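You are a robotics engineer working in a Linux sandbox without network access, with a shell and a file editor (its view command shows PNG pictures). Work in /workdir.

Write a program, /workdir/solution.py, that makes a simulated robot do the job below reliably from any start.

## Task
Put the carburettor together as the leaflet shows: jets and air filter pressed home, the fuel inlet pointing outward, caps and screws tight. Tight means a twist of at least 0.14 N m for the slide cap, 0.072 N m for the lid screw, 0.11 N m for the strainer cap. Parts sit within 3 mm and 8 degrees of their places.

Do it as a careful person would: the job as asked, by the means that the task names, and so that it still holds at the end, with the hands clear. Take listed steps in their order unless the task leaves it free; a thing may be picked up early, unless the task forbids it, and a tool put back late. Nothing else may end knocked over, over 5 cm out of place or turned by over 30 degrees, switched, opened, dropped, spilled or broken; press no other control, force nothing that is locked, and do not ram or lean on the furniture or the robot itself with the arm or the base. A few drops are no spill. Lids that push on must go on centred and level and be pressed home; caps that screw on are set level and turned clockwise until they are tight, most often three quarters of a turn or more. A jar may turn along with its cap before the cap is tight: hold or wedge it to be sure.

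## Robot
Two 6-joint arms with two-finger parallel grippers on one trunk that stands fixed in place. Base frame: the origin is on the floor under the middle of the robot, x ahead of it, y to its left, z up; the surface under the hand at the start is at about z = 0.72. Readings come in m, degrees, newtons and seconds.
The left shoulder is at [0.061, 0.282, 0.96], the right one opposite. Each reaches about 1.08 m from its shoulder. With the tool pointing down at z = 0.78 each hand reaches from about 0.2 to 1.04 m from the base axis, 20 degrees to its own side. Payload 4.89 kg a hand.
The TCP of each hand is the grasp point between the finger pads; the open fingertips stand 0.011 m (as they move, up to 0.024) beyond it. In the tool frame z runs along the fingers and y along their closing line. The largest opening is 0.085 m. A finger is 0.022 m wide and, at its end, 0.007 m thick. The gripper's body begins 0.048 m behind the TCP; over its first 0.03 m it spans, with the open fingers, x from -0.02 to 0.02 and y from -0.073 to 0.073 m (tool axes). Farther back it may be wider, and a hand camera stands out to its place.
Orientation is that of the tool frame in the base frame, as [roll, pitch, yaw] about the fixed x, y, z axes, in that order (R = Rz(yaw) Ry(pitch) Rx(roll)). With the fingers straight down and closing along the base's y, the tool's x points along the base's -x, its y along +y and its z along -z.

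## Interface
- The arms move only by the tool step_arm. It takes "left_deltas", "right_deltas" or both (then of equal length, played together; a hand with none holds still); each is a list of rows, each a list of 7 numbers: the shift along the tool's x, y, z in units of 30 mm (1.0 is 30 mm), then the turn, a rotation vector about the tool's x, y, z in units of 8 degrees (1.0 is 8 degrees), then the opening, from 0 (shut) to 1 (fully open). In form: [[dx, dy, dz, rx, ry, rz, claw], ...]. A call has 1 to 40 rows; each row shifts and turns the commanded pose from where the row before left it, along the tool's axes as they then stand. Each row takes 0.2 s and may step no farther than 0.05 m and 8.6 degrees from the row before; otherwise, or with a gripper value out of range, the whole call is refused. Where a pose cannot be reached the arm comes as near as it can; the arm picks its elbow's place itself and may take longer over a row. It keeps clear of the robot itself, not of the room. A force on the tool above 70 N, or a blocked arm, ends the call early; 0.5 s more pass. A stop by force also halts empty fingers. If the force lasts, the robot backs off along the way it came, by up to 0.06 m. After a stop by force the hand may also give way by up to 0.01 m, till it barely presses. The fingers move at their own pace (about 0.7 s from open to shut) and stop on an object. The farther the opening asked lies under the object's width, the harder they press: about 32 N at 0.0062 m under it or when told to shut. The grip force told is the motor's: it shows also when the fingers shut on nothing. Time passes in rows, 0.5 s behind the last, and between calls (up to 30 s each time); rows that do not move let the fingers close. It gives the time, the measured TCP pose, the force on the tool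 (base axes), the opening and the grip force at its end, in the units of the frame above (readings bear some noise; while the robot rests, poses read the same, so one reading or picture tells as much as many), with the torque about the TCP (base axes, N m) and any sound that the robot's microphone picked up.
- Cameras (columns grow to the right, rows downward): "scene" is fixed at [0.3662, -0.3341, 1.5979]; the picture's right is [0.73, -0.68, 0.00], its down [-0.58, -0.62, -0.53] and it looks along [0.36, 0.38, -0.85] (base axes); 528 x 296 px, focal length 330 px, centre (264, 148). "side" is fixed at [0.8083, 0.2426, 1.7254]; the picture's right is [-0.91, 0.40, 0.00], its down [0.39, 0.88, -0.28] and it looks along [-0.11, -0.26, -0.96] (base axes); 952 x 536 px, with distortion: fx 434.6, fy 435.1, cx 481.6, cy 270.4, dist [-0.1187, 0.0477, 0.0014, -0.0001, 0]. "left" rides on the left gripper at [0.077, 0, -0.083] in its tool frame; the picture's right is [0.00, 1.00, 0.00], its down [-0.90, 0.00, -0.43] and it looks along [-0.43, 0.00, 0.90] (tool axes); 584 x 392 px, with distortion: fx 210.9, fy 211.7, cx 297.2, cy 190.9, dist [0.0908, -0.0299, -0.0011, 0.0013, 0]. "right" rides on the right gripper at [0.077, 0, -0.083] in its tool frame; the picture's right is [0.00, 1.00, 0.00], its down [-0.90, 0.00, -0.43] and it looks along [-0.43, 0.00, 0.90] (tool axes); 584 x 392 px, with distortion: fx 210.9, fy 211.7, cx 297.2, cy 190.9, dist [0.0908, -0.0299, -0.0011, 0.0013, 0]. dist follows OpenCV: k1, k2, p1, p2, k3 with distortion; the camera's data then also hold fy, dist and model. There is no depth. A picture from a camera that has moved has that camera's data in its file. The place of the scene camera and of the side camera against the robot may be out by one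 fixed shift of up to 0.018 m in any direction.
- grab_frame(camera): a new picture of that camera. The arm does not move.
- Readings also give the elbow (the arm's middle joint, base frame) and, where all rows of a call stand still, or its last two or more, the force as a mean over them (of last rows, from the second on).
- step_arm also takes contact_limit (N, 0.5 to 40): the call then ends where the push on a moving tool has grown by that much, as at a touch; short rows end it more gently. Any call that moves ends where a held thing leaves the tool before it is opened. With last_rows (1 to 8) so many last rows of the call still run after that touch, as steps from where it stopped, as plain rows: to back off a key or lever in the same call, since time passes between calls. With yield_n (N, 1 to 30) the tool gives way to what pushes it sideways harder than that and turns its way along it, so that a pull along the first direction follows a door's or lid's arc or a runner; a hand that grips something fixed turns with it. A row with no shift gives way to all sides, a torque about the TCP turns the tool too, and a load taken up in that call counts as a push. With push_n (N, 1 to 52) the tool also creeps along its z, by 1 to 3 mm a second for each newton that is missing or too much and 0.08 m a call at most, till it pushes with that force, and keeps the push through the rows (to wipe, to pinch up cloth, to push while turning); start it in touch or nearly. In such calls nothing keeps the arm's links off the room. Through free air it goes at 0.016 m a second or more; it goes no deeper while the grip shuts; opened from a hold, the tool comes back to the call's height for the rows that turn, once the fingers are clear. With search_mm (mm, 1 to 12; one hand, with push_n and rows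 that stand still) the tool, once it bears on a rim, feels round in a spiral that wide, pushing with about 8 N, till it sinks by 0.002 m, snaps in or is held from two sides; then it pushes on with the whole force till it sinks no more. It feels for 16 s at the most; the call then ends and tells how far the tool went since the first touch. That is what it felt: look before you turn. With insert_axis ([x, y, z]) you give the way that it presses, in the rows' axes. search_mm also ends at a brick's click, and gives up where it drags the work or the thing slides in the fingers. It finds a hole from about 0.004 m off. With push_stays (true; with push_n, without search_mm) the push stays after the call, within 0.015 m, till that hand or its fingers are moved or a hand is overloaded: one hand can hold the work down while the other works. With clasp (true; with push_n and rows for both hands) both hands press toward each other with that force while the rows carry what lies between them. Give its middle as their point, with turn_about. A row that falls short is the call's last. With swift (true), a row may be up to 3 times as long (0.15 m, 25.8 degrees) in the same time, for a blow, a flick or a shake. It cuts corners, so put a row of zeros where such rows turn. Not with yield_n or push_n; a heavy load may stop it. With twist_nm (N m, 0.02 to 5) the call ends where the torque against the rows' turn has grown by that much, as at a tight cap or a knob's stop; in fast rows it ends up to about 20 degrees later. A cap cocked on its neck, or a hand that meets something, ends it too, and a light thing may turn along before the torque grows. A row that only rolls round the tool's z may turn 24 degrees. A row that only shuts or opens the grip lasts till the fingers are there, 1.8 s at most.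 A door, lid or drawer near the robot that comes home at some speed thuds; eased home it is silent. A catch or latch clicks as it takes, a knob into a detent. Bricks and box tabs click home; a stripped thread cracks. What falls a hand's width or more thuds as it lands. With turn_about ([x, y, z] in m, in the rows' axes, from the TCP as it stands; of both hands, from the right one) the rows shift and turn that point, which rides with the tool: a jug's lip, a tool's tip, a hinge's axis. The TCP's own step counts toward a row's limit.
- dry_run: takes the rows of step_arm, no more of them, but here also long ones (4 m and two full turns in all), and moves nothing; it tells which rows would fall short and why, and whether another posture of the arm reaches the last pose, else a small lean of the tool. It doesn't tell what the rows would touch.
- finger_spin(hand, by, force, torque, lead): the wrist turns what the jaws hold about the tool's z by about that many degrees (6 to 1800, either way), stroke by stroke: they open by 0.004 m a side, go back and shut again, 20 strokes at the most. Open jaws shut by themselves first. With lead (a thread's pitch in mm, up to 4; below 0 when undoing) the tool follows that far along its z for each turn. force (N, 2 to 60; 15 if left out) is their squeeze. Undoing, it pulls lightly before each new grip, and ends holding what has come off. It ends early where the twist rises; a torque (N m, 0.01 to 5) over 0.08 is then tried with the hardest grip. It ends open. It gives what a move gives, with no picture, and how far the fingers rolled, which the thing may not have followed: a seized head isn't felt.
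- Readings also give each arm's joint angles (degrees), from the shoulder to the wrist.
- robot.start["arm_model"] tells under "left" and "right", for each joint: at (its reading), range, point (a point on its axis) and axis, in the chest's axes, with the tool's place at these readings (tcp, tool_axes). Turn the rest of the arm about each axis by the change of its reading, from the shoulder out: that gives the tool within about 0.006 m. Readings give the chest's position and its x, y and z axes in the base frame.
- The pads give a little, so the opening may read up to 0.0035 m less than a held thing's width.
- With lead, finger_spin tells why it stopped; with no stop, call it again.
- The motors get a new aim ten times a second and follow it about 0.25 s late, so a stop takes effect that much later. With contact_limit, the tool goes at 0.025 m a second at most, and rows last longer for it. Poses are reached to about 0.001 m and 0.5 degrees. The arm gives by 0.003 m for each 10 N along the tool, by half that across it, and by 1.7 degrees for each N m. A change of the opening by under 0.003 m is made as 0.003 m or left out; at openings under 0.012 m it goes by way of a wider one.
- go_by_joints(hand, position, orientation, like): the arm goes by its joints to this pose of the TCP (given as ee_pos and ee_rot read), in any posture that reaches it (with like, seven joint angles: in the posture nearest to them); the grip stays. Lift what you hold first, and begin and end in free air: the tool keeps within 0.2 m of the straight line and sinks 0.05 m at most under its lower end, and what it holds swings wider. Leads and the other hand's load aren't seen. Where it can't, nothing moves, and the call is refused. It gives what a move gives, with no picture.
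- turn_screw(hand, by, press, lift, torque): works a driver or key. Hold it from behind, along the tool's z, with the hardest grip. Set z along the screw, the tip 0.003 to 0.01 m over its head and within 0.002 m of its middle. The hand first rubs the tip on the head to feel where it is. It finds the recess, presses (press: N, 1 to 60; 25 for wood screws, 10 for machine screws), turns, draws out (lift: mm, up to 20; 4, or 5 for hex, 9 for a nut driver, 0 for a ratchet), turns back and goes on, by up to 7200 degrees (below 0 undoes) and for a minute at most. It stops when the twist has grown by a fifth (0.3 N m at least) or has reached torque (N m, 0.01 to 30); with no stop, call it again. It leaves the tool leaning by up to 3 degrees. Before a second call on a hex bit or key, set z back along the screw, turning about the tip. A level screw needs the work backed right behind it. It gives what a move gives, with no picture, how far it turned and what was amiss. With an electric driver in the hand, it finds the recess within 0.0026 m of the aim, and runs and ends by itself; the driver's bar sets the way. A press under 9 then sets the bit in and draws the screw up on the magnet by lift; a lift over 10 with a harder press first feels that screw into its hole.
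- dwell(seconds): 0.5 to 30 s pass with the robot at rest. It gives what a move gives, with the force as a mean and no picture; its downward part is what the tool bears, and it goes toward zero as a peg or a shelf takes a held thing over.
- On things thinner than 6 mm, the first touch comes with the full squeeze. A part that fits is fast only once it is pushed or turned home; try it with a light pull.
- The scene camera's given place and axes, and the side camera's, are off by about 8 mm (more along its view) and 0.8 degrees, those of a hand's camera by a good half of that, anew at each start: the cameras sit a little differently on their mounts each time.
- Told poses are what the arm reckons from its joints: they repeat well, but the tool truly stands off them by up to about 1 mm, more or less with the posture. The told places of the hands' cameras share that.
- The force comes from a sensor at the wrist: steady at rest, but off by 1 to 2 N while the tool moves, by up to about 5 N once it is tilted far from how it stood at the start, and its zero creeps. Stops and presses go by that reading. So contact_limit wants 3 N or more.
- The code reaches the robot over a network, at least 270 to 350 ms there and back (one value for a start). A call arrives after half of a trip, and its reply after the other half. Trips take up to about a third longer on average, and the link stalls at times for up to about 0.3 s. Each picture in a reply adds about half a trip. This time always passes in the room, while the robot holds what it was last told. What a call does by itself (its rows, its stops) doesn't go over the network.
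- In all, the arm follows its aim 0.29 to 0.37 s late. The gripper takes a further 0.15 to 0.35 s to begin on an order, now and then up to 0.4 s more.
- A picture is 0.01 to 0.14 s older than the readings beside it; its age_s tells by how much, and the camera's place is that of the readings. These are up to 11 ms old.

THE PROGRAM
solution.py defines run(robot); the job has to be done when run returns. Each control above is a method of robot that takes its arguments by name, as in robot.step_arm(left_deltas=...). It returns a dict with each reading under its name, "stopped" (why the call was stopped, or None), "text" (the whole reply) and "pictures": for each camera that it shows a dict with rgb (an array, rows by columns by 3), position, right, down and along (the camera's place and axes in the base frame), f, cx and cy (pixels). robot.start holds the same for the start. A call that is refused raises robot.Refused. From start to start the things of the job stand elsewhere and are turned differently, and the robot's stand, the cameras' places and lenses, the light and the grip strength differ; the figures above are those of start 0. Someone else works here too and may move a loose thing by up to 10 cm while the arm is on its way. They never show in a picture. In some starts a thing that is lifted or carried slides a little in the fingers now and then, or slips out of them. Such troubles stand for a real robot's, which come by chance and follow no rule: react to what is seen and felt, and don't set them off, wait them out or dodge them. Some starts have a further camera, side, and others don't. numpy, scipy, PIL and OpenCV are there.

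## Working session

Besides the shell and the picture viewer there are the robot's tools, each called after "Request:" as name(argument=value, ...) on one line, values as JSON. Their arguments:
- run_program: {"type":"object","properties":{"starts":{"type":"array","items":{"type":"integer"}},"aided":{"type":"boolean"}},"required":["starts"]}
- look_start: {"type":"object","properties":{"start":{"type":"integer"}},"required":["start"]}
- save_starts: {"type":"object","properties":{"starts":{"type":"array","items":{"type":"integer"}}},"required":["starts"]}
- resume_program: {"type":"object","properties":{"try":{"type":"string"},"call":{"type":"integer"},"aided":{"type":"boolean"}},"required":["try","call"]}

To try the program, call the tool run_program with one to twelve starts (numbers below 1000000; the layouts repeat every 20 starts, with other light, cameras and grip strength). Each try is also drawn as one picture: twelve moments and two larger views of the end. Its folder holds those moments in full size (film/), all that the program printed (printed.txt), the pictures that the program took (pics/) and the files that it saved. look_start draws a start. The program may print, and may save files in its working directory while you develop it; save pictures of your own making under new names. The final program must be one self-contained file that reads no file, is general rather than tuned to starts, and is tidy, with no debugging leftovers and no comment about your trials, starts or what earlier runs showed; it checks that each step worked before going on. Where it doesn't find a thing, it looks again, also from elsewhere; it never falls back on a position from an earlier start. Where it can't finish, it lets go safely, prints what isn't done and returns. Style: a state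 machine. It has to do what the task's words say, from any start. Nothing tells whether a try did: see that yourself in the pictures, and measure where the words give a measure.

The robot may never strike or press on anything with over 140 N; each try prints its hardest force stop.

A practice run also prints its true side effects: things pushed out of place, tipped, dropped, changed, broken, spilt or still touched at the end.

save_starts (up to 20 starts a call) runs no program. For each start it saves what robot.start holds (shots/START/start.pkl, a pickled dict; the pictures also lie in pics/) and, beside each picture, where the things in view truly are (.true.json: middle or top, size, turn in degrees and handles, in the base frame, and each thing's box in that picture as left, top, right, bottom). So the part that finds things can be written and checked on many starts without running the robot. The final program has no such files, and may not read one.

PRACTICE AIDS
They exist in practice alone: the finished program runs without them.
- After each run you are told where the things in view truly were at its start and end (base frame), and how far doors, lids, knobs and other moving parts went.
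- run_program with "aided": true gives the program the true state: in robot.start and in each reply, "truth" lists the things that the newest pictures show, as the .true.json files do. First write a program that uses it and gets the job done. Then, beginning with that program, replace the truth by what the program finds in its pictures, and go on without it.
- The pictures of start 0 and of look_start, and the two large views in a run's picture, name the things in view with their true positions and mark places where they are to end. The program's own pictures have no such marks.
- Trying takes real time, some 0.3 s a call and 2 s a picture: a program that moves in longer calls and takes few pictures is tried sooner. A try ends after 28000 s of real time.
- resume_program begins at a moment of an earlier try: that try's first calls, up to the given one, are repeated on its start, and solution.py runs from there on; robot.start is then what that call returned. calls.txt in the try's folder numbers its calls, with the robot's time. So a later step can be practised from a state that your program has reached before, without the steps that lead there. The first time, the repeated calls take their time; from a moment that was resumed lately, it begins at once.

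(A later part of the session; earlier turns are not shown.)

```bash
cd /workdir; ls -la . src dev runs; wc -l src/*
```

```text
.:
total 52
drwxr-xr-x  9 agent agent 4096 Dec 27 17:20 .
drwxr-xr-x 22 root  root  4096 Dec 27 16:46 ..
drwxr-xr-x  2 agent agent 4096 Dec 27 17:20 dev
drwxr-xr-x  2 agent agent 4096 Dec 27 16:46 pics
drwxr-xr-x  8 agent agent 4096 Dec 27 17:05 runs
drwxr-xr-x 22 agent agent 4096 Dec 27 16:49 shots
-rw-r--r--  1 agent agent 4865 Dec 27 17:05 solution.py
drwxr-xr-x  2 agent agent 4096 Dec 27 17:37 src
drwxr-xr-x  3 agent agent 4096 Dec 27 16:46 start0
-rw-r--r--  1 agent agent  526 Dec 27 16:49 summ.py
drwxr-xr-x  2 agent agent 4096 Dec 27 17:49 tmp

dev:
total 44
drwxr-xr-x 2 agent agent 4096 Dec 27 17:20 .
drwxr-xr-x 9 agent agent 4096 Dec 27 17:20 ..
-rw-r--r-- 1 agent agent 2466 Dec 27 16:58 ba.py
-rw-r--r-- 1 agent agent 1986 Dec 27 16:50 base0.py
-rw-r--r-- 1 agent agent 2962 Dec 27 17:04 base1.py
-rw-r--r-- 1 agent agent 1235 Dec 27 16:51 cam.py
-rw-r--r-- 1 agent agent  210 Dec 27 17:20 dv.py
-rw-r--r-- 1 agent agent 1903 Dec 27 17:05 e1.py
-rw-r--r-- 1 agent agent 1097 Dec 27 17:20 ov.py
-rw-r--r-- 1 agent agent 1588 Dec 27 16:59 rect.py
-rw-r--r-- 1 agent agent  745 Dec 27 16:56 sheet.py

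runs:
total 32
drwxr-xr-x 8 agent agent 4096 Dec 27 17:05 .
drwxr-xr-x 9 agent agent 4096 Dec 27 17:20 ..
drwxr-xr-x 3 agent agent 4096 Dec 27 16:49 002_start4
drwxr-xr-x 4 agent agent 4096 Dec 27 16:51 003_start7
drwxr-xr-x 4 agent agent 4096 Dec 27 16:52 004_start7
drwxr-xr-x 4 agent agent 4096 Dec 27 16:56 005_start4
drwxr-xr-x 4 agent agent 4096 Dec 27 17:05 006_start0
drwxr-xr-x 4 agent agent 4096 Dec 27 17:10 007_start0

src:
total 52
drwxr-xr-x 2 agent agent  4096 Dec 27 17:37 .
drwxr-xr-x 9 agent agent  4096 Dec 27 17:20 ..
-rw-r--r-- 1 agent agent  2757 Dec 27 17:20 a_head.py
-rw-r--r-- 1 agent agent 12077 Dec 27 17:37 b_shapes.py
-rw-r--r-- 1 agent agent 10602 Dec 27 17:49 c_vision.py
-rw-r--r-- 1 agent agent 13989 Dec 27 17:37 e_arm.py
   97 src/a_head.py
  223 src/b_shapes.py
  214 src/c_vision.py
  279 src/e_arm.py
  813 total
```

```bash
cd /workdir; cat src/a_head.py src/b_shapes.py
```

```text
"""Assembles the carburettor in the order of its leaflet.

The hand cameras are calibrated on the carburettor body. Every part is found by fitting a model of
its shape to several pictures, stood upright where needed, measured again in the fingers, fitted by
feel and then checked. Lengths are in metres, except in the shape tables, which are in millimetres.
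"""
import copy
import itertools
from dataclasses import dataclass, field

import cv2
import numpy as np
from scipy.optimize import least_squares
from scipy.spatial.transform import Rotation

MM = 0.001
X, Y, Z = np.eye(3)
RANDOM = np.random.default_rng(1)


class Trouble(Exception):
    """A step went wrong in a way that another look and another try may cure."""


# --------------------------------------------------------------------------------------- geometry

def unit(v):
    v = np.asarray(v, float)
    return v / (np.linalg.norm(v, axis=-1, keepdims=True) + 1e-12)


def length(v):
    return np.linalg.norm(v, axis=-1)


def dot(a, b):
    return np.sum(a * b, axis=-1)


def angle(a, b):
    return np.degrees(np.arccos(np.clip(dot(unit(a), unit(b)), -1, 1)))


def heading(degrees):
    a = np.radians(degrees)
    return np.stack([np.cos(a), np.sin(a), 0 * a], -1)


def turn(axis, degrees):
    return Rotation.from_rotvec(unit(axis) * np.radians(degrees)).as_matrix()


def swing(a, b):
    """The smallest rotation that takes direction a to direction b."""
    axis = np.cross(a, b)
    return turn(axis if length(axis) > 1e-9 else np.cross(a, [0.6, 0.8, 0.0]), angle(a, b))


def frame(z, toward_x):
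    """Axes, as columns, with the given z and with x as near as may be to the other direction."""
    z = unit(z)
    y = unit(np.cross(z, toward_x))
    return np.stack([np.cross(y, z), y, z + 0 * y], -1)


class Pose:
    """A rigid placement: position p and axes R."""

    def __init__(self, p=(0, 0, 0), R=np.eye(3)):
        self.p, self.R = np.array(p, float), np.array(R, float)

    def __call__(self, points):
        return np.asarray(points) @ self.R.T + self.p

    def __mul__(self, other):
        return Pose(self(other.p), self.R @ other.R)

    def local(self, points):
        return (np.asarray(points) - self.p) @ self.R

    def inverse(self):
        return Pose(-self.R.T @ self.p, self.R.T)

    def shifted(self, by):
        return Pose(self.p + by, self.R)

    def nudged(self, step):
        """Moved by step[:3] and turned in place by the rotation vector step[3:]."""
        return Pose(self.p + step[:3], Rotation.from_rotvec(step[3:]).as_matrix() @ self.R)

    def step_to(self, other):
        return np.r_[other.p - self.p, Rotation.from_matrix(other.R @ self.R.T).as_rotvec()]

    @property
    def axis(self):
        return self.R[:, 2]


# ----------------------------------------------------------------------------------------- shapes

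NOTHING, BRASS, GREY, CREAM, RED, GREEN, WOOD, DARK = range(8)


class Piece:
    """A flat section drawn out from z0 to z1: a disc or ring, a box, or the two-eared flange."""

    EAR_SPAN, EAR_RADIUS = 30 * MM, 6.5 * MM

    def __init__(self, kind, size, z0, z1, colour, bore=0.0, at=(0, 0, 0), along=Z, edges=True, mouths=(1,)):
        self.kind, self.size, self.bore = kind, np.multiply(size, MM), bore * MM
        self.z0, self.z1, self.colour, self.edges = z0 * MM, z1 * MM, colour, edges
        self.pose = Pose(np.multiply(at, MM), swing(Z, along))
        self.mouths = [(self.z0, self.z1)[end] for end in mouths]

    def distance(self, points):
        """Distance to the surface, below zero inside."""
        q = self.pose.local(points)
        x, y = np.abs(q[..., 0]), np.abs(q[..., 1])
        if self.kind == "box":
            a, b = x - self.size[0], y - self.size[1]
            d = np.hypot(np.maximum(a, 0), np.maximum(b, 0)) + np.minimum(np.maximum(a, b), 0)
        elif self.kind == "flange":
            s = (self.size[0] - self.EAR_RADIUS) / self.EAR_SPAN
            t = np.clip(x - y * s / np.sqrt(1 - s * s), 0, self.EAR_SPAN)
            d = np.hypot(x - t, y) - (self.size[0] - s * t)
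            d = np.maximum(d, self.size[1] - np.hypot(x - self.EAR_SPAN, y))
        else:
            d = np.hypot(x, y) - self.size
        if self.bore:
            d = np.maximum(d, self.bore - np.hypot(x, y))
        h = np.maximum(self.z0 - q[..., 2], q[..., 2] - self.z1)
        return np.hypot(np.maximum(d, 0), np.maximum(h, 0)) + np.minimum(np.maximum(d, h), 0)

    def loops(self, spacing):
        """The section's outlines as (points, outward normals, is a hole)."""
        def hull(centres, radii):
            n = heading(np.arange(0.25, 360, 0.5))
            k = np.argmax(n @ centres.T + radii, 1)
            ring = centres[k] + n * radii[k, None]
            ring = np.vstack([ring, ring[:1]])
            run = np.r_[0, np.cumsum(length(np.diff(ring, axis=0)) + 1e-9)]
            at = np.linspace(0, run[-1], max(12, int(run[-1] / spacing)), endpoint=False) + 1e-4
            before, after = (np.stack([np.interp(at + e, run, c) for c in ring.T], -1) for e in (0, 1e-4))
            return before, np.cross(unit(after - before), Z)

        holes = [(0 * X, self.bore)] if self.bore else []
        if self.kind == "box":
            corners = np.array(list(itertools.product((-1, 1), (-1, 1), (0,)))) * np.r_[self.size, 0]
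            outer = hull(corners, np.full(4, 1e-5))
        elif self.kind == "flange":
            ears = np.outer([0, -1, 1], X * self.EAR_SPAN)
            outer = hull(ears, np.array([self.size[0], self.EAR_RADIUS, self.EAR_RADIUS]))
            holes += [(ear, self.size[1]) for ear in ears[1:]]
        else:
            outer = hull(np.zeros((1, 3)), np.array([self.size]))
        inner = [hull(centre[None], np.array([radius])) for centre, radius in holes]
        return [(*outer, False)] + [(points, -normals, True) for points, normals in inner]

    def skin(self, spacing):
        """Points spread over the outer wall."""
        levels = np.linspace(self.z0, self.z1, 2 + int((self.z1 - self.z0) / spacing))
        return self.pose((self.loops(spacing)[0][0] + levels[:, None, None] * Z).reshape(-1, 3))

    def contours(self, eye, spacing):
        """Points and tangents of the rims and side lines that may show as edges from the eye."""
        eye = self.pose.local(eye)
        points, tangents = [], []
        for ring, normals, is_hole in self.loops(spacing):
            for z, faces_eye in ((self.z0, eye[2] < self.z0), (self.z1, eye[2] > self.z1)):
                if not is_hole or (faces_eye and z in self.mouths):
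                    points.append(ring + z * Z)
                    tangents.append(np.cross(Z, normals))
        ring, normals, _ = self.loops(spacing / 8)[0]
        facing = dot(eye - ring, normals) > 0
        levels = np.arange(self.z0 + spacing / 2, self.z1, spacing)
        for corner in ring[facing != np.roll(facing, 1)]:
            points.append(corner + levels[:, None] * Z)
            tangents.append(np.tile(Z, (len(levels), 1)))
        return self.pose(np.vstack(points)), np.vstack(tangents) @ self.pose.R.T


def disc(diameter, z0, z1, colour, bore=0.0, **more):
    return Piece("disc", diameter / 2, z0, z1, colour, bore / 2, **more)


def box(x, y, z, colour=DARK, **more):
    size, middle = (np.ptp(x) / 2, np.ptp(y) / 2), (np.mean(x), np.mean(y), 0)
    return Piece("box", size, min(z), max(z), colour, at=middle, **more)


def flange(width, hole, z0, z1, colour, bore=0.0, **more):
    return Piece("flange", (width / 2, hole / 2), z0, z1, colour, bore / 2, **more)


@dataclass
class Outline:
    """Edge points of a shape seen from one side, with the colours to be expected on both sides."""
    points: np.ndarray
    normals: np.ndarray
    inner: np.ndarray
    outer: np.ndarray

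    def __getitem__(self, keep):
        return Outline(self.points[keep], self.normals[keep], self.inner[keep], self.outer[keep])


class Shape:
    """A solid made of pieces. A round one looks alike from all sides of its z axis."""

    def __init__(self, *pieces, is_round=True, spacing=1.5 * MM):
        self.pieces, self.is_round, self.spacing = pieces, is_round, spacing
        self.skin = np.vstack([piece.skin(max(spacing, 2 * MM)) for piece in pieces])
        self.middle = np.round((self.skin.min(0) + self.skin.max(0)) / 2, 4)
        self.reach = length(self.skin - self.middle).max()
        self.outlines = {}

    def distance(self, points):
        return np.min([piece.distance(points) for piece in self.pieces], 0)

    def cast(self, eye, targets):
        """For rays from the eye through the targets: the range and colour of the first surface."""
        rays = unit(targets - eye)
        centre = dot(self.middle - eye, rays)
        ranges, colours = np.maximum(centre - self.reach, 0), np.full(len(rays), NOTHING)
        live = np.flatnonzero(length(eye + rays * centre[:, None] - self.middle) < self.reach)
        while len(live):
            gaps = np.array([piece.distance(eye + rays[live] * ranges[live, None]) for piece in self.pieces])
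            hit = gaps.min(0) < 0
            colours[live[hit]] = np.array([piece.colour for piece in self.pieces])[gaps.argmin(0)[hit]]
            ranges[live] += np.where(hit, 0, np.maximum(gaps.min(0), 0.6 * MM))
            live = live[~hit & (ranges[live] < centre[live] + self.reach)]
        return np.where(colours == NOTHING, np.inf, ranges), colours

    def outline(self, eye):
        """The edges that show from the eye, which is given in the shape's own axes."""
        found = [piece.contours(eye, self.spacing) for piece in self.pieces if piece.edges]
        points, tangents = (np.vstack(column) for column in zip(*found))
        normals = unit(np.cross(tangents, points - eye))
        depth = length(points - eye)
        near = np.maximum(*[self.cast(eye, points + s * 0.2 * MM * normals)[0] for s in (-1, 1)])
        keep = (near > depth - 1.2 * MM) & (self.distance(points) > -0.2 * MM)
        points, normals = points[keep], normals[keep]
        (_, inner), (_, outer) = (self.cast(eye, points + s * 0.9 * MM * normals) for s in (-1, 1))
        flip = inner == NOTHING
        found = Outline(points, np.where(flip[:, None], -normals, normals),
                        np.where(flip, outer, inner), np.where(flip, inner, outer))
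        return found[found.inner != NOTHING]

    def stock_outline(self, key, count=72):
        """An outline of fixed size for a viewing direction given in steps of ten degrees."""
        if key not in self.outlines:
            polar, bearing = np.radians(10 * key[0] + 5), 20 * key[1]
            whole = self.outline(self.middle + 0.17 * (np.sin(polar) * heading(bearing) + np.cos(polar) * Z))
            weight = np.cumsum(np.where(whole.outer == NOTHING, 1.0, 0.6))
            self.outlines[key] = whole[np.searchsorted(weight, (np.arange(count) + 0.5) * weight[-1] / count)]
        return self.outlines[key]


SLIDE = Shape(disc(19, 0, 16, BRASS), disc(19, 16, 36, BRASS, bore=12.5))
SPRING = Shape(disc(11, 0, 32, GREY, bore=8.5, mouths=(0, 1)))
SLIDE_CAP = Shape(disc(34, 0, 14, GREY), disc(8.6, 14, 22, BRASS))
MAIN_JET = Shape(disc(5.5, 0, 22, BRASS), disc(11, 23, 37, BRASS))
IDLE_JET = Shape(disc(4.2, 0, 15, BRASS), disc(8, 16, 29, BRASS))
FLOAT = Shape(disc(30, 0, 24, CREAM), disc(3, 24, 34, BRASS))
GASKET = Shape(flange(48, 5.5, 0, 1.5, RED, bore=36.5), is_round=False)
LID = Shape(flange(46, 5, 0, 4, GREY), disc(40, 4, 8, GREY), disc(22, 8, 23, GREY),
            disc(18, 23, 32, GREY, bore=13), disc(6, 11, 33, BRASS, at=(0, 0, 16), along=Y), is_round=False)
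SCREW = Shape(disc(4.5, 0, 12, GREY), disc(9, 12, 18, GREY), spacing=MM)
STRAINER = Shape(disc(12, 0, 2, CREAM), disc(11, 2, 18, GREY), disc(12, 18, 20, CREAM))
STRAINER_CAP = Shape(disc(26, 0, 14, BRASS, bore=19, mouths=(0,)), disc(26, 14, 19, BRASS))
FILTER = Shape(disc(34, 0, 14, DARK), disc(56, 14, 17, GREY), disc(53, 17, 40, RED), disc(56, 40, 43, GREY))
SCREWDRIVER = Shape(disc(6, 0, 100, GREY), disc(33, 100, 204, GREEN), spacing=3 * MM)

# The body's origin lies on the board under the slide's tower; x points to the leaflet, y to the chamber.
CHAMBER, INTAKE, MAIN_BOSS, IDLE_BOSS = (0, 54, 0), (-52, 0, 0), (14, -34, 0), (-14, -34, 0)
BODY = Shape(
    box((-72, 72), (-90, 90), (0, 8), GREEN), box((41, 49), (-25, 25), (8, 68), GREEN),
    disc(24.2, 77, 85.5, GREY, bore=19.6), disc(27, 25, 77, GREY, bore=19.6, mouths=()),
    flange(48, 4.7, 67, 73.3, GREY, bore=34, at=CHAMBER), disc(35.6, 73.3, 76.8, GREY, bore=32, at=CHAMBER),
    disc(38, 25, 67, GREY, bore=32, at=CHAMBER, mouths=()),
    disc(15.2, 30, 64.5, GREY, bore=5.8, at=MAIN_BOSS), disc(15.2, 30, 64.5, GREY, bore=4.2, at=IDLE_BOSS),
    disc(27.2, 40, 72.3, GREY, bore=21.8, at=INTAKE),
    disc(27, -55, 41, GREY, at=(0, 0, 40), along=X, edges=False),
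    box((-22, 22), (-42, 36), (20, 30), GREY, edges=False),
    is_round=False, spacing=2 * MM)
FITTINGS = [Shape(piece) for piece in (
    disc(14, 0, 25, WOOD, at=(-5, -150, 0)), disc(11, 0, 17, WOOD, at=(-5, -200, 0)),
    disc(22, 0, 7, WOOD, at=(65, -205, 0)), disc(23, 0, 6, WOOD, at=(-35, 250, 0)),
    disc(17.5, 0, 6, WOOD, at=(-35, 150, 0)), disc(17.5, 0, 6, WOOD, at=(-35, 195, 0)),
    box((26, 34), (210, 240), (0, 12), WOOD), box((66, 74), (210, 240), (0, 12), WOOD),
    box((-82, -72), (-20, 20), (0, 7), WOOD), box((72, 82), (-20, 20), (0, 7), WOOD),
    box((-20, 20), (-100, -90), (0, 7), WOOD), box((-20, 20), (90, 100), (0, 7), WOOD))]
BOARD = box((-150, 120), (-390, 390), (-12, 0), WOOD)
BENCH = box((-400, 600), (-1200, 560), (-100, -12))
WALL = box((-900, 900), (552, 700), (-100, 1500))
CLUTTER = box((-300, 500), (-1200, -470), (-12, 255))
LEAFLET = box((0, 100), (-212, 212), (-10, 308))
BOARD_THICKNESS = 12 * MM
LEAFLET_LEAN = 30


def finger_reach(width):
    """How far the fingertips stand beyond the TCP at this opening."""
    return np.sqrt((57.5 * MM) ** 2 - (width / 2 - 5.7 * MM) ** 2) - 33 * MM


def gripper(width, known={}):
    """The gripper in the tool frame, from the pads back to the wrist, with the camera last."""
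    half = round(width / MM) / 2
    if half not in known:
        end = finger_reach(2 * half * MM) / MM
        finger = [((-11, 11), (half, half + 7.5), (end - 38, end)),
                  ((-10, 10), (half, half + 13.5), (end - 38, end - 7)),
                  ((-14, 14), (half, half + 32), (end - 58, end - 36)),
                  ((-20, 20), (max(half - 8, 0), max(half + 34, 54)), (-60, end - 52))]
        pieces = [box(x, np.multiply(y, side), z) for x, y, z in finger for side in (-1, 1)]
        known[half] = Shape(*pieces, box((-20, 20), (-75, 75), (-98, -48)), disc(78, -200, -75, DARK),
                            box((58, 103), (-21, 21), (-124, -82)), is_round=False, spacing=8 * MM)
    return known[half]
```

```bash
cd /workdir; cat src/c_vision.py
```

```text
# ----------------------------------------------------------------------------------------- vision

@dataclass
class Solid:
    """A shape in its place."""
    shape: Shape
    pose: Pose

    @property
    def middle(self):
        return self.pose(self.shape.middle)

    def hides(self, eye, points):
        ranges, _ = self.shape.cast(self.pose.local(eye), self.pose.local(points))
        return ranges < length(points - eye) - 0.8 * MM


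class View:
    """A picture of a hand camera, white-balanced so that the board's wood has no colour."""

    def __init__(self, picture, mount, wood, fingers):
        axes = np.transpose([picture["right"], picture["down"], picture["along"]])
        self.told = Pose(picture["position"], Rotation.from_matrix(axes).as_matrix())
        self.pose = self.told * mount
        self.focal = np.array([picture["f"], picture.get("fy", picture["f"])])
        self.centre = np.array([picture["cx"], picture["cy"]])
        self.lens = np.array(picture.get("dist", np.zeros(5)), float)
        self.rgb = picture["rgb"]
        self.fingers = fingers
        self.clear = self.unmasked(Solid(Shape(*fingers.shape.pieces[:9], spacing=0.1), fingers.pose))
        self.balance(wood)

    def unmasked(self, solid):
        """Ones where the solid does not cover the picture."""
        mask = np.ones(self.rgb.shape[:2], np.float32)
        for piece in solid.shape.pieces:
            pixels = self.project(solid.pose(piece.skin(8 * MM)), limit=6.0)
            pixels = pixels[pixels[:, 0] > -5000]
            if len(pixels) > 2:
                cv2.fillConvexPoly(mask, cv2.convexHull(np.int32(np.round(pixels))), 0)
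        return cv2.erode(mask, np.ones((5, 5), np.uint8))

    def balance(self, wood):
        """Derives a brightness and two colour channels, in which edges mix linearly."""
        light = self.rgb.astype(np.float32) / np.float32(wood)
        red, green, blue = cv2.split(light)
        self.channels = cv2.merge([(red + green) / 2, red - green, blue - green])
        self.soft = cv2.GaussianBlur(self.channels, (0, 0), 0.7)
        self.tints = None

    def project(self, points, pose=None, limit=3.0):
        q = (pose or self.pose).local(points)
        depth = np.maximum(q[..., 2], 1e-4)
        x, y = q[..., 0] / depth, q[..., 1] / depth
        square = x * x + y * y
        r = np.minimum(square, 2.0)
        k1, k2, p1, p2, k3 = self.lens
        gain = 1 + r * (k1 + r * (k2 + r * k3))
        u = x * gain + 2 * p1 * x * y + p2 * (r + 2 * x * x)
        v = y * gain + 2 * p2 * x * y + p1 * (r + 2 * y * y)
        return np.where((square < limit)[..., None], np.stack([u, v], -1) * self.focal + self.centre, -9999.0)

    def rays(self, pixels):
        matrix = np.array([[self.focal[0], 0, self.centre[0]], [0, self.focal[1], self.centre[1]], [0, 0, 1]])
        flat = cv2.undistortPoints(np.reshape(pixels, (-1, 1, 2)).astype(float), matrix, self.lens)[:, 0]
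        return unit(np.c_[flat, np.ones(len(flat))]) @ self.pose.R.T

    def on_level(self, pixels, z):
        rays = self.rays(pixels)
        return self.pose.p + rays * ((z - self.pose.p[2]) / np.minimum(rays[:, 2], -0.05))[:, None]

    def sees(self, points):
        return sample(self.clear, self.project(points)) > 0.5

    def across(self, points, normals):
        """Where edge points lie in the picture, and the direction across the edge there."""
        pixels = self.project(points)
        along = unit(self.project(points + 1e-4 * np.cross(normals, unit(points - self.pose.p))) - pixels)
        across = np.stack([-along[..., 1], along[..., 0]], -1)
        return pixels, across * np.sign(dot(across, self.project(points + 1e-4 * normals) - pixels))[..., None]


def sample(image, pixels, smooth=cv2.INTER_LINEAR):
    """The image's values at any array of pixel positions; zero outside."""
    flat = np.reshape(pixels, (-1, 2)).astype(np.float32)
    padded = np.pad(flat, ((0, -len(flat) % 512 or 512), (0, 0))).reshape(-1, 512, 2)
    values = cv2.remap(image, padded, None, smooth).reshape(-1, *image.shape[2:])
    return values[:len(flat)].reshape(pixels.shape[:-1] + image.shape[2:])


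def contrast(a, b):
    """How far two samples differ for their brightness; colour counts for more, as shadows spare it."""
    change = (a - b) * np.float32([1.0, 3.0, 1.8])
    return length(change) / ((a[..., 0] + b[..., 0]) / 2 + 0.15)


@dataclass
class Edges:
    """Edges found in one view for points of a model."""
    view: View
    points: np.ndarray
    found: np.ndarray
    across: np.ndarray
    weight: np.ndarray

    def misses(self, pose, camera=None):
        return dot(self.view.project(pose(self.points), camera) - self.found, self.across) * self.weight


def visible_outline(view, solid, others=()):
    outline = solid.shape.outline(solid.pose.local(view.pose.p))
    points = solid.pose(outline.points)
    height, width = view.clear.shape
    pixels = view.project(points)
    keep = np.all((pixels > 4) & (pixels < [width - 5, height - 5]), 1)
    for other in others:
        keep[keep] = ~other.hides(view.pose.p, points[keep])
    return outline[keep]


def find_edges(view, outline, pose, reach):
    """Looks across each edge of the outline, reach pixels to either side, for the picture's own edge."""
    pixels, across = view.across(pose(outline.points), outline.normals @ pose.R.T)
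    steps = np.arange(-reach - 0.75, reach + 0.76, 0.25)
    line = sample(view.soft, pixels[:, None] + steps[:, None] * across[:, None], cv2.INTER_CUBIC)
    change = length((line[:, 4:] - line[:, :-4]) * np.float32([1.0, 3.0, 1.8]))
    strength = change / (line[:, :, 0].mean(1, keepdims=True) + 0.15)
    middle, offsets = strength[:, 1:-1], steps[3:-3]
    peaks = (middle >= strength[:, :-2]) & (middle > strength[:, 2:])
    merit = peaks * np.sqrt(middle) * np.exp(-0.5 * (offsets / reach) ** 2)
    rows, best = np.arange(len(merit)), merit.argmax(1)
    low, top, high = (strength[rows, best + k] for k in range(3))
    offset = offsets[best] + 0.125 * (high - low) / np.maximum(2 * top - low - high, 1e-6)
    keep = (merit[rows, best] > 0) & (top > 0.03)
    weight = np.sqrt(top / (top + 0.1))
    return Edges(view, outline.points[keep], (pixels + offset[:, None] * across)[keep], across[keep], weight[keep])


def robust_step(misses, spread, drift, scale):
    """Minimises misses(step), heeding outliers little, while drift + step stays within its spread."""
    step = np.zeros(len(spread))
    base = misses(step)
    slopes = np.stack([(misses(1e-5 * e) - base) / 1e-5 for e in np.eye(len(spread))], 1)
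    for _ in range(6):
        weight = 1 / (1 + ((base + slopes @ step) / scale) ** 2)
        normal = (slopes.T * weight) @ slopes + np.diag(1 / spread ** 2)
        step = -np.linalg.solve(normal, (slopes.T * weight) @ base + drift / spread ** 2)
    return step


def spread(shift_mm, turn_degrees):
    return np.r_[np.ones(3) * shift_mm * MM, np.ones(3) * np.radians(turn_degrees)]


def refine(solid, views, freedom, others=(), reaches=(3, 2, 1.5, 1.2), own_fingers=True):
    """Fits the solid's pose to the edges in the views; freedom is how far it may be from its guess."""
    centre = Pose(solid.shape.middle)
    guess = now = solid.pose * centre
    back = centre.inverse()
    outlines = []
    for count, reach in enumerate(reaches):
        if count % 2 == 0:
            outlines = [visible_outline(view, Solid(solid.shape, now * back), others) for view in views]
            if own_fingers:
                outlines = [o[view.sees((now * back)(o.points))] for o, view in zip(outlines, views)]
        edges = [find_edges(view, outline, now * back, reach) for view, outline in zip(views, outlines)]
        now = now.nudged(robust_step(lambda step: np.concatenate([e.misses(now.nudged(step) * back) for e in edges]),
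                                     freedom, guess.step_to(now), 0.3 * reach))
    hits = sum(np.sum(np.abs(e.misses(now * back)) < 0.7 * e.weight) for e in edges)
    return Solid(solid.shape, now * back), hits / max(sum(len(o.points) for o in outlines), 30)


def best_match(view, outline, pose, reach):
    """Where an outline's points lie in the picture once it is shifted and scaled onto the edges."""
    def merit(depth, shifts):
        pixels, across = view.across(pose(outline.points) + depth * sight, outline.normals @ pose.R.T)
        at = pixels + shifts[:, None]
        strength = contrast(sample(view.soft, at + across), sample(view.soft, at - across))
        score = np.mean(strength / (strength + 0.25), 1)
        return score.max(), shifts[score.argmax()], at[score.argmax()]

    def grid(half, step):
        return np.array(list(itertools.product(np.arange(-half, half + 0.1, step), repeat=2)))

    sight = unit(pose(outline.points).mean(0) - view.pose.p)
    shift = max((merit(depth, grid(reach, 1.5)) for depth in (-8 * MM, 0, 8 * MM)), key=lambda m: m[0])[1]
    return max((merit(depth, shift + grid(4, 1)) for depth in np.arange(-16, 17, 2) * MM), key=lambda m: m[0])[2]


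def calibrate(views, body, mount):
    """Solves for the camera's seat on the hand and the body's place from views of the body."""
    freedom = np.r_[spread(3, 0.1), spread(20, (0.005, 0.005, 5))]
    for count, reach in enumerate((None, 4, 3, 3, 2, 2, 1.5, 1.5, 1.2, 1.2)):
        if count in (0, 1, 5):
            outlines = [visible_outline(view, Solid(BODY, body)) for view in views]
            outlines = [o[view.sees(body(o.points))] for o, view in zip(outlines, views)]
        if reach is None:
            edges = []
            for view, outline in zip(views, outlines):
                few = outline[::len(outline.points) // 150 + 1]
                points, moved = few.points, best_match(view, few, body, 24)
                edges += [Edges(view, points, moved, np.tile(e, (len(points), 1)), 1.0) for e in np.eye(2)]
        else:
            edges = [find_edges(view, outline, body, reach) for view, outline in zip(views, outlines)]
        drift = np.r_[Pose().step_to(mount), 0, 0, 0, Pose().step_to(body)[3:5], 0]
        step = robust_step(lambda s: np.concatenate([e.misses(body.nudged(s[6:]), e.view.told * mount.nudged(s[:6]))
                                                     for e in edges]), freedom, drift, 0.3 * (reach or 10))
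        mount, body = mount.nudged(step[:6]), body.nudged(step[6:])
        for view in views:
            view.pose = view.told * mount
    misses = np.concatenate([np.abs(e.misses(body)) / e.weight for e in edges])
    return mount, body, np.sum(misses < 0.7) / sum(len(o.points) for o in outlines)
```

```bash
cd /workdir; cat src/e_arm.py
```

```text
# ------------------------------------------------------------------------------------ arms and room

UPPER_ARM, FOREARM, WRIST_OFFSET, WRIST_LINK, HAND_LENGTH = 0.425, 0.392, 0.134, 0.0998, 0.2422
CAMERA = np.array([0.077, 0.0, -0.083])
FULL_OPENING = 0.085
STIFFNESS = 2500.0


def tool_axes(pointing, camera_side):
    return frame(pointing, camera_side)


def down(yaw):
    """Tool axes with the fingers straight down; at yaw 0 the camera is on the robot's side."""
    return frame(-Z, -heading(yaw))


class Room:
    """All that the arms must keep clear of, placed from the carburettor body."""

    def __init__(self):
        self.body = None
        self.leaflet = None
        self.screwdriver = None
        self.parts = {}

    def settle(self, body):
        self.body = body
        self.leaflet = self.leaflet or body * Pose((0.135, 0.047, -BOARD_THICKNESS), turn(Y, LEAFLET_LEAN))
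        self.screwdriver = Solid(SCREWDRIVER, body * Pose((-0.11, -0.337, 0.015), swing(Z, Y)))

    def solids(self, skip=()):
        fixed = [Solid(shape, self.body) for shape in [BODY] + FITTINGS] + [self.screwdriver]
        loose = [part.solid for part in self.parts.values() if part.solid and not part.holder and part not in skip]
        return fixed + loose

    def cloud(self, skip=()):
        return np.vstack([solid.pose(solid.shape.skin) for solid in self.solids(skip)])

    def floor_gap(self, points):
        local = self.body.local(points)
        return np.minimum(BOARD.distance(local), BENCH.distance(local))

    def furniture_gap(self, points):
        local = self.body.local(points)
        return np.min([WALL.distance(local), CLUTTER.distance(local), LEAFLET.distance(self.leaflet.local(points))], 0)

    def floor_under(self, point):
        """The height of the board or the bench under a point."""
        on_board = BOARD.distance(self.body.local(point) * [1, 1, 0] - MM * Z) < 0
        return self.body.p[2] - (0 if on_board else BOARD_THICKNESS)


class Hand:
    """One arm: its readings, its kinematics, collision-free travel and its camera."""

    def __init__(self, robot, side, room):
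        self.robot, self.side, self.room = robot, side, room
        self.sign = 1 if side == "left" else -1
        self.shoulder = np.add(robot.start["chest position"], robot.start["arm_model"][side]["point"][0])
        self.other = None
        self.mount, self.wood, self.offset = Pose(), np.array([150.0, 115.0, 75.0]), np.zeros(3)
        self.load = None
        self.read(robot.start)
        self.aim, self.opening = self.pose, FULL_OPENING

    def read(self, reply):
        """Takes over a reply's readings; offset makes both arms agree on where the body is."""
        side = self.side
        axes = Rotation.from_euler("xyz", reply[side + "_ee_rot"], degrees=True).as_matrix()
        self.pose = Pose(reply[side + "_ee_pos"] + self.offset, axes)
        self.force, self.moment = np.array(reply[side + "_wrist_force"]), np.array(reply[side + "_moment"])
        self.width, self.reply = reply[side + "_gripper_width"], reply
        return reply

    # Kinematics

    def wrist_axes(self, p, pointing):
        """The arm's heading, its sideways axis and the middle wrist axis for a tool place and direction."""
        x, y, _ = p - HAND_LENGTH * pointing - self.shoulder
        ahead = heading(np.degrees(np.arctan2(y, x) + self.sign * np.arcsin(WRIST_OFFSET / max(np.hypot(x, y), 0.14))))
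        sideways = np.cross(Z, ahead)
        return ahead, sideways, unit(np.cross(pointing, sideways))

    def roll(self, pose):
        """The last joint's angle, counted anticlockwise as seen from the wrist."""
        zero = -self.wrist_axes(pose.p, pose.axis)[2]
        return np.degrees(np.arctan2(dot(np.cross(zero, pose.R[:, 0]), -pose.axis), dot(zero, pose.R[:, 0])))

    def rolled(self, p, pointing, roll):
        return Pose(p, turn(-pointing, roll) @ frame(pointing, -self.wrist_axes(p, pointing)[2]))

    def links(self, pose):
        """Balls (x, y, z, radius) that fill the arm at this tool pose; None where it cannot be reached."""
        ahead, sideways, middle = self.wrist_axes(pose.p, pose.axis)
        wrist = pose.p - HAND_LENGTH * pose.axis
        bend = wrist - WRIST_LINK * middle
        out, up = dot(bend - self.shoulder, ahead), bend[2] - self.shoulder[2]
        cosine = (out ** 2 + up ** 2 - UPPER_ARM ** 2 - FOREARM ** 2) / (2 * UPPER_ARM * FOREARM)
        if not -0.85 < cosine < 0.97 or abs(self.roll(pose)) > 168 or abs(dot(sideways, pose.axis)) > 0.93:
            return None
        elbow_angle = np.arccos(cosine)
        lean = np.arctan2(out, up) - np.arctan2(FOREARM * np.sin(elbow_angle), UPPER_ARM + FOREARM * cosine)
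        pitch = np.degrees(lean + elbow_angle - np.arctan2(dot(middle, ahead), middle[2])) + 90
        if not 10 < pitch < 230:
            return None
        outward = self.sign * sideways
        elbow = self.shoulder + UPPER_ARM * (np.sin(lean) * ahead + np.cos(lean) * Z)
        knuckle = bend + WRIST_OFFSET * outward
        bones = [(self.shoulder - 0.138 * outward, elbow - 0.138 * outward, 0.065, 6), (elbow, knuckle, 0.05, 8),
                 (knuckle + 0.008 * outward, bend, 0.052, 4), (bend - 0.015 * middle, wrist, 0.052, 3),
                 (wrist - 0.015 * pose.axis, wrist + 0.09 * pose.axis, 0.05, 4)]
        return np.vstack([np.c_[np.linspace(a, b, n), np.full(n, radius)] for a, b, radius, n in bones])

    def checker(self, skip=(), width=None, floor=True):
        """A function that tells how much room a tool pose has to spare, up to 2 cm; below zero is none."""
        room, shape = self.room, gripper(self.width if width is None else width)
        cloud = room.cloud(skip)
        rival = self.other.links(self.other.pose)
        rival_hand = self.other.pose(gripper(self.other.width).skin[::3])
        if self.other.load:
            rival_hand = np.vstack([rival_hand, self.other.pose(self.other.load.pose(self.other.load.shape.skin))])

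        def spare(pose, carrying=True):
            balls = self.links(pose)
            if balls is None:
                return -1.0
            centres, radii, skin = balls[:, :3], balls[:, 3], pose(shape.skin)
            gaps = [0.02, np.min(np.minimum(room.furniture_gap(centres), room.floor_gap(centres)) - radii) - 8 * MM,
                    room.furniture_gap(skin).min() - 4 * MM,
                    room.floor_gap(skin if floor else skin[shape.skin[:, 2] < -0.01]).min(),
                    np.min(length(skin[::4, None] - centres[6:14]) - radii[6:14]) - 0.02,
                    shape.distance(pose.local(rival_hand)).min() - 0.015,
                    np.min(length(rival_hand[::3, None] - centres) - radii) - 0.02]
            if rival is not None:
                gaps += [np.min(length(centres[:, None] - rival[:, :3]) - radii[:, None] - rival[:, 3]) - 0.025,
                         np.min(shape.distance(pose.local(rival[:, :3])) - rival[:, 3]) - 0.02]
            if min(gaps) < -0.02:
                return min(gaps)
            near = pose.local(cloud)
            near = near[np.all((near > [-0.06, -0.095, -0.22]) & (near < [0.125, 0.095, 0.11]), 1)]
            if len(near):
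                body = near[near[:, 2] < 0.045]
                gaps += [shape.distance(body).min()] if len(body) else []
            low = balls[balls[:, 2] - radii < room.body.p[2] + 0.15]
            if len(low):
                gaps.append(np.min(length(cloud[::15, None] - low[:, :3]) - low[:, 3]) - 8 * MM)
            if self.load and carrying:
                carried = (pose * self.load.pose)(self.load.shape.skin[::3])
                gaps += [room.floor_gap(carried).min(), room.furniture_gap(carried).min()]
                near = near[length(near - self.load.middle) < self.load.shape.reach + 0.02]
                gaps += [self.load.shape.distance(self.load.pose.local(near)).min()] if len(near) else []
            return min(gaps)

        return spare

    # Motion

    def leg(self, start, goal, step=0.035, degrees=7.0):
        """Poses along a straight line on which the wrist rolls the way that its joint allows."""
        rolls, tip = (self.roll(start), self.roll(goal)), angle(start.axis, goal.axis)
        count = int(max(1, length(goal.p - start.p) / step + 1, (tip + abs(rolls[1] - rolls[0])) / degrees + 1))
        while True:
            poses = [start] + [self.rolled(start.p + t * (goal.p - start.p),
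                                           turn(np.cross(start.axis, goal.axis), t * tip) @ start.axis,
                                           rolls[0] + t * (rolls[1] - rolls[0]))
                                for t in np.arange(1, count + 1) / count]
            if max(length(a.step_to(b)[3:]) for a, b in zip(poses, poses[1:])) < np.radians(degrees + 1):
                return poses[1:]
            count += 1 + count // 4

    def routes(self, start, goal):
        """Ways from one pose to another as lists of corners, the shorter ones first."""
        yield [goal]
        for height in (0.13, 0.18, 0.25, 0.33):
            level = self.room.body.p[2] + height
            for back in (0.0, 0.06, 0.15):
                over = [pose.shifted(max(level - pose.p[2], 0) * (Z - back / height * X)) for pose in (start, goal)]
                yield over + [goal]
                middle = (over[0].p + over[1].p) / 2 - back * X
                yield [over[0], self.rolled(middle, -Z, (self.roll(start) + self.roll(goal)) / 2), over[1], goal]

    def plan(self, goal):
        spare = self.checker()
        at_start, at_goal = spare(self.aim), spare(goal)
        if at_goal < 0:
            return None
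        for corners in self.routes(self.aim, goal):
            def is_clear(pose):
                allowed = min(0.012, at_start + 0.15 * length(pose.p - self.aim.p) - 1.5 * MM,
                              at_goal + 0.15 * length(pose.p - goal.p) - 1.5 * MM)
                return spare(pose) >= allowed

            if all(map(is_clear, corners)) and all(
                    is_clear(pose) for a, b in zip([self.aim] + corners, corners) for pose in self.leg(a, b, 0.015, 8)):
                return corners
        return None

    def send(self, poses, rest=2, **options):
        """Plays the poses as rows, then rests; returns why the robot stopped short, if it did."""
        rows = []
        for pose in poses:
            step = self.aim.inverse() * pose
            rows.append([*(step.p / 0.03), *(Rotation.from_matrix(step.R).as_rotvec(degrees=True) / 8)])
            self.aim = pose
        rows = [[float(v) for v in (*row, self.opening / FULL_OPENING)] for row in rows + [[0] * 6] * rest]
        for first in range(0, len(rows), 40):
            reply = self.read(self.robot.step_arm(**{self.side + "_deltas": rows[first:first + 40]}, **options))
            if reply["stopped"]:
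                self.aim = self.pose
                return reply["stopped"]
        return None

    def follow(self, corners):
        """Moves through free air and makes up for what the arm is off at the end."""
        poses, start = [], self.aim
        for corner in corners:
            if length(start.step_to(corner)) > 1e-4:
                leg = self.leg(start, corner)
                poses += leg[:-1] + self.leg(([start] + leg)[-2], corner, 0.012) + [corner]
            start = corner
        stopped = self.send(poses)
        for _ in range(3):
            error = self.pose.step_to(corners[-1])
            if stopped or length(error[:3]) > 0.03:
                self.aim = self.pose
                raise Trouble(f"the {self.side} arm did not get through: {stopped or 'it fell short'}")
            if length(error[:3]) < 0.6 * MM and length(error[3:]) < np.radians(0.4):
                break
            self.aim = self.pose
            stopped = self.send(self.leg(self.aim, corners[-1]))

    def travel(self, goal):
        corners = self.plan(goal)
        if corners is None:
            raise Trouble(f"no clear way for the {self.side} arm")
        self.follow(corners)

    def slide(self, by, step=0.008, rest=2, **options):
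        """A straight move without planning, for use close to the work."""
        count = int(length(by) / step) + 1
        return self.send([self.aim.shifted(np.multiply(by, (k + 1) / count)) for k in range(count)], rest, **options)

    def set_opening(self, width):
        self.opening = float(np.clip(width, 0, FULL_OPENING))
        self.send([], 2)

    def park(self):
        self.travel(Pose((0.38, 0.32 * self.sign, 1.04), down(0)))

    # Looking

    def snap(self):
        picture = dict(self.robot.grab_frame(camera=self.side)["pictures"][self.side])
        picture["position"] = picture["position"] + self.offset
        return View(picture, self.mount, self.wood, Solid(gripper(self.width), self.pose))

    def viewpoints(self, target, toward, ranges=(0.13, 0.155, 0.19, 0.24)):
        """Tool poses from which the camera sees the target from about that direction, the best first."""
        options = []
        for distance, bearing, off_axis in itertools.product(ranges, range(0, 360, 30), (0, 12, 24)):
            axes = frame(-toward, heading(bearing + 1)) @ turn(Y, off_axis)
            pose = Pose(target + distance * toward - axes @ CAMERA, axes)
            cost = (distance / 0.02 + max(angle(pose.axis, -Z) - 20, 0) / 12 + abs(off_axis - 12) / 24
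                    + abs(self.roll(pose) - self.roll(self.aim)) / 70)
            options.append((cost, pose))
        return [pose for _, pose in sorted(options, key=lambda option: option[0])]

    def look(self, poses, margin=0.012):
        """Takes a picture from the first of the poses that can be reached safely."""
        spare = self.checker()
        for pose in itertools.islice((pose for pose in poses if spare(pose) >= margin), 4):
            corners = self.plan(pose)
            if corners:
                self.follow(corners)
                return self.snap()
        return None
```

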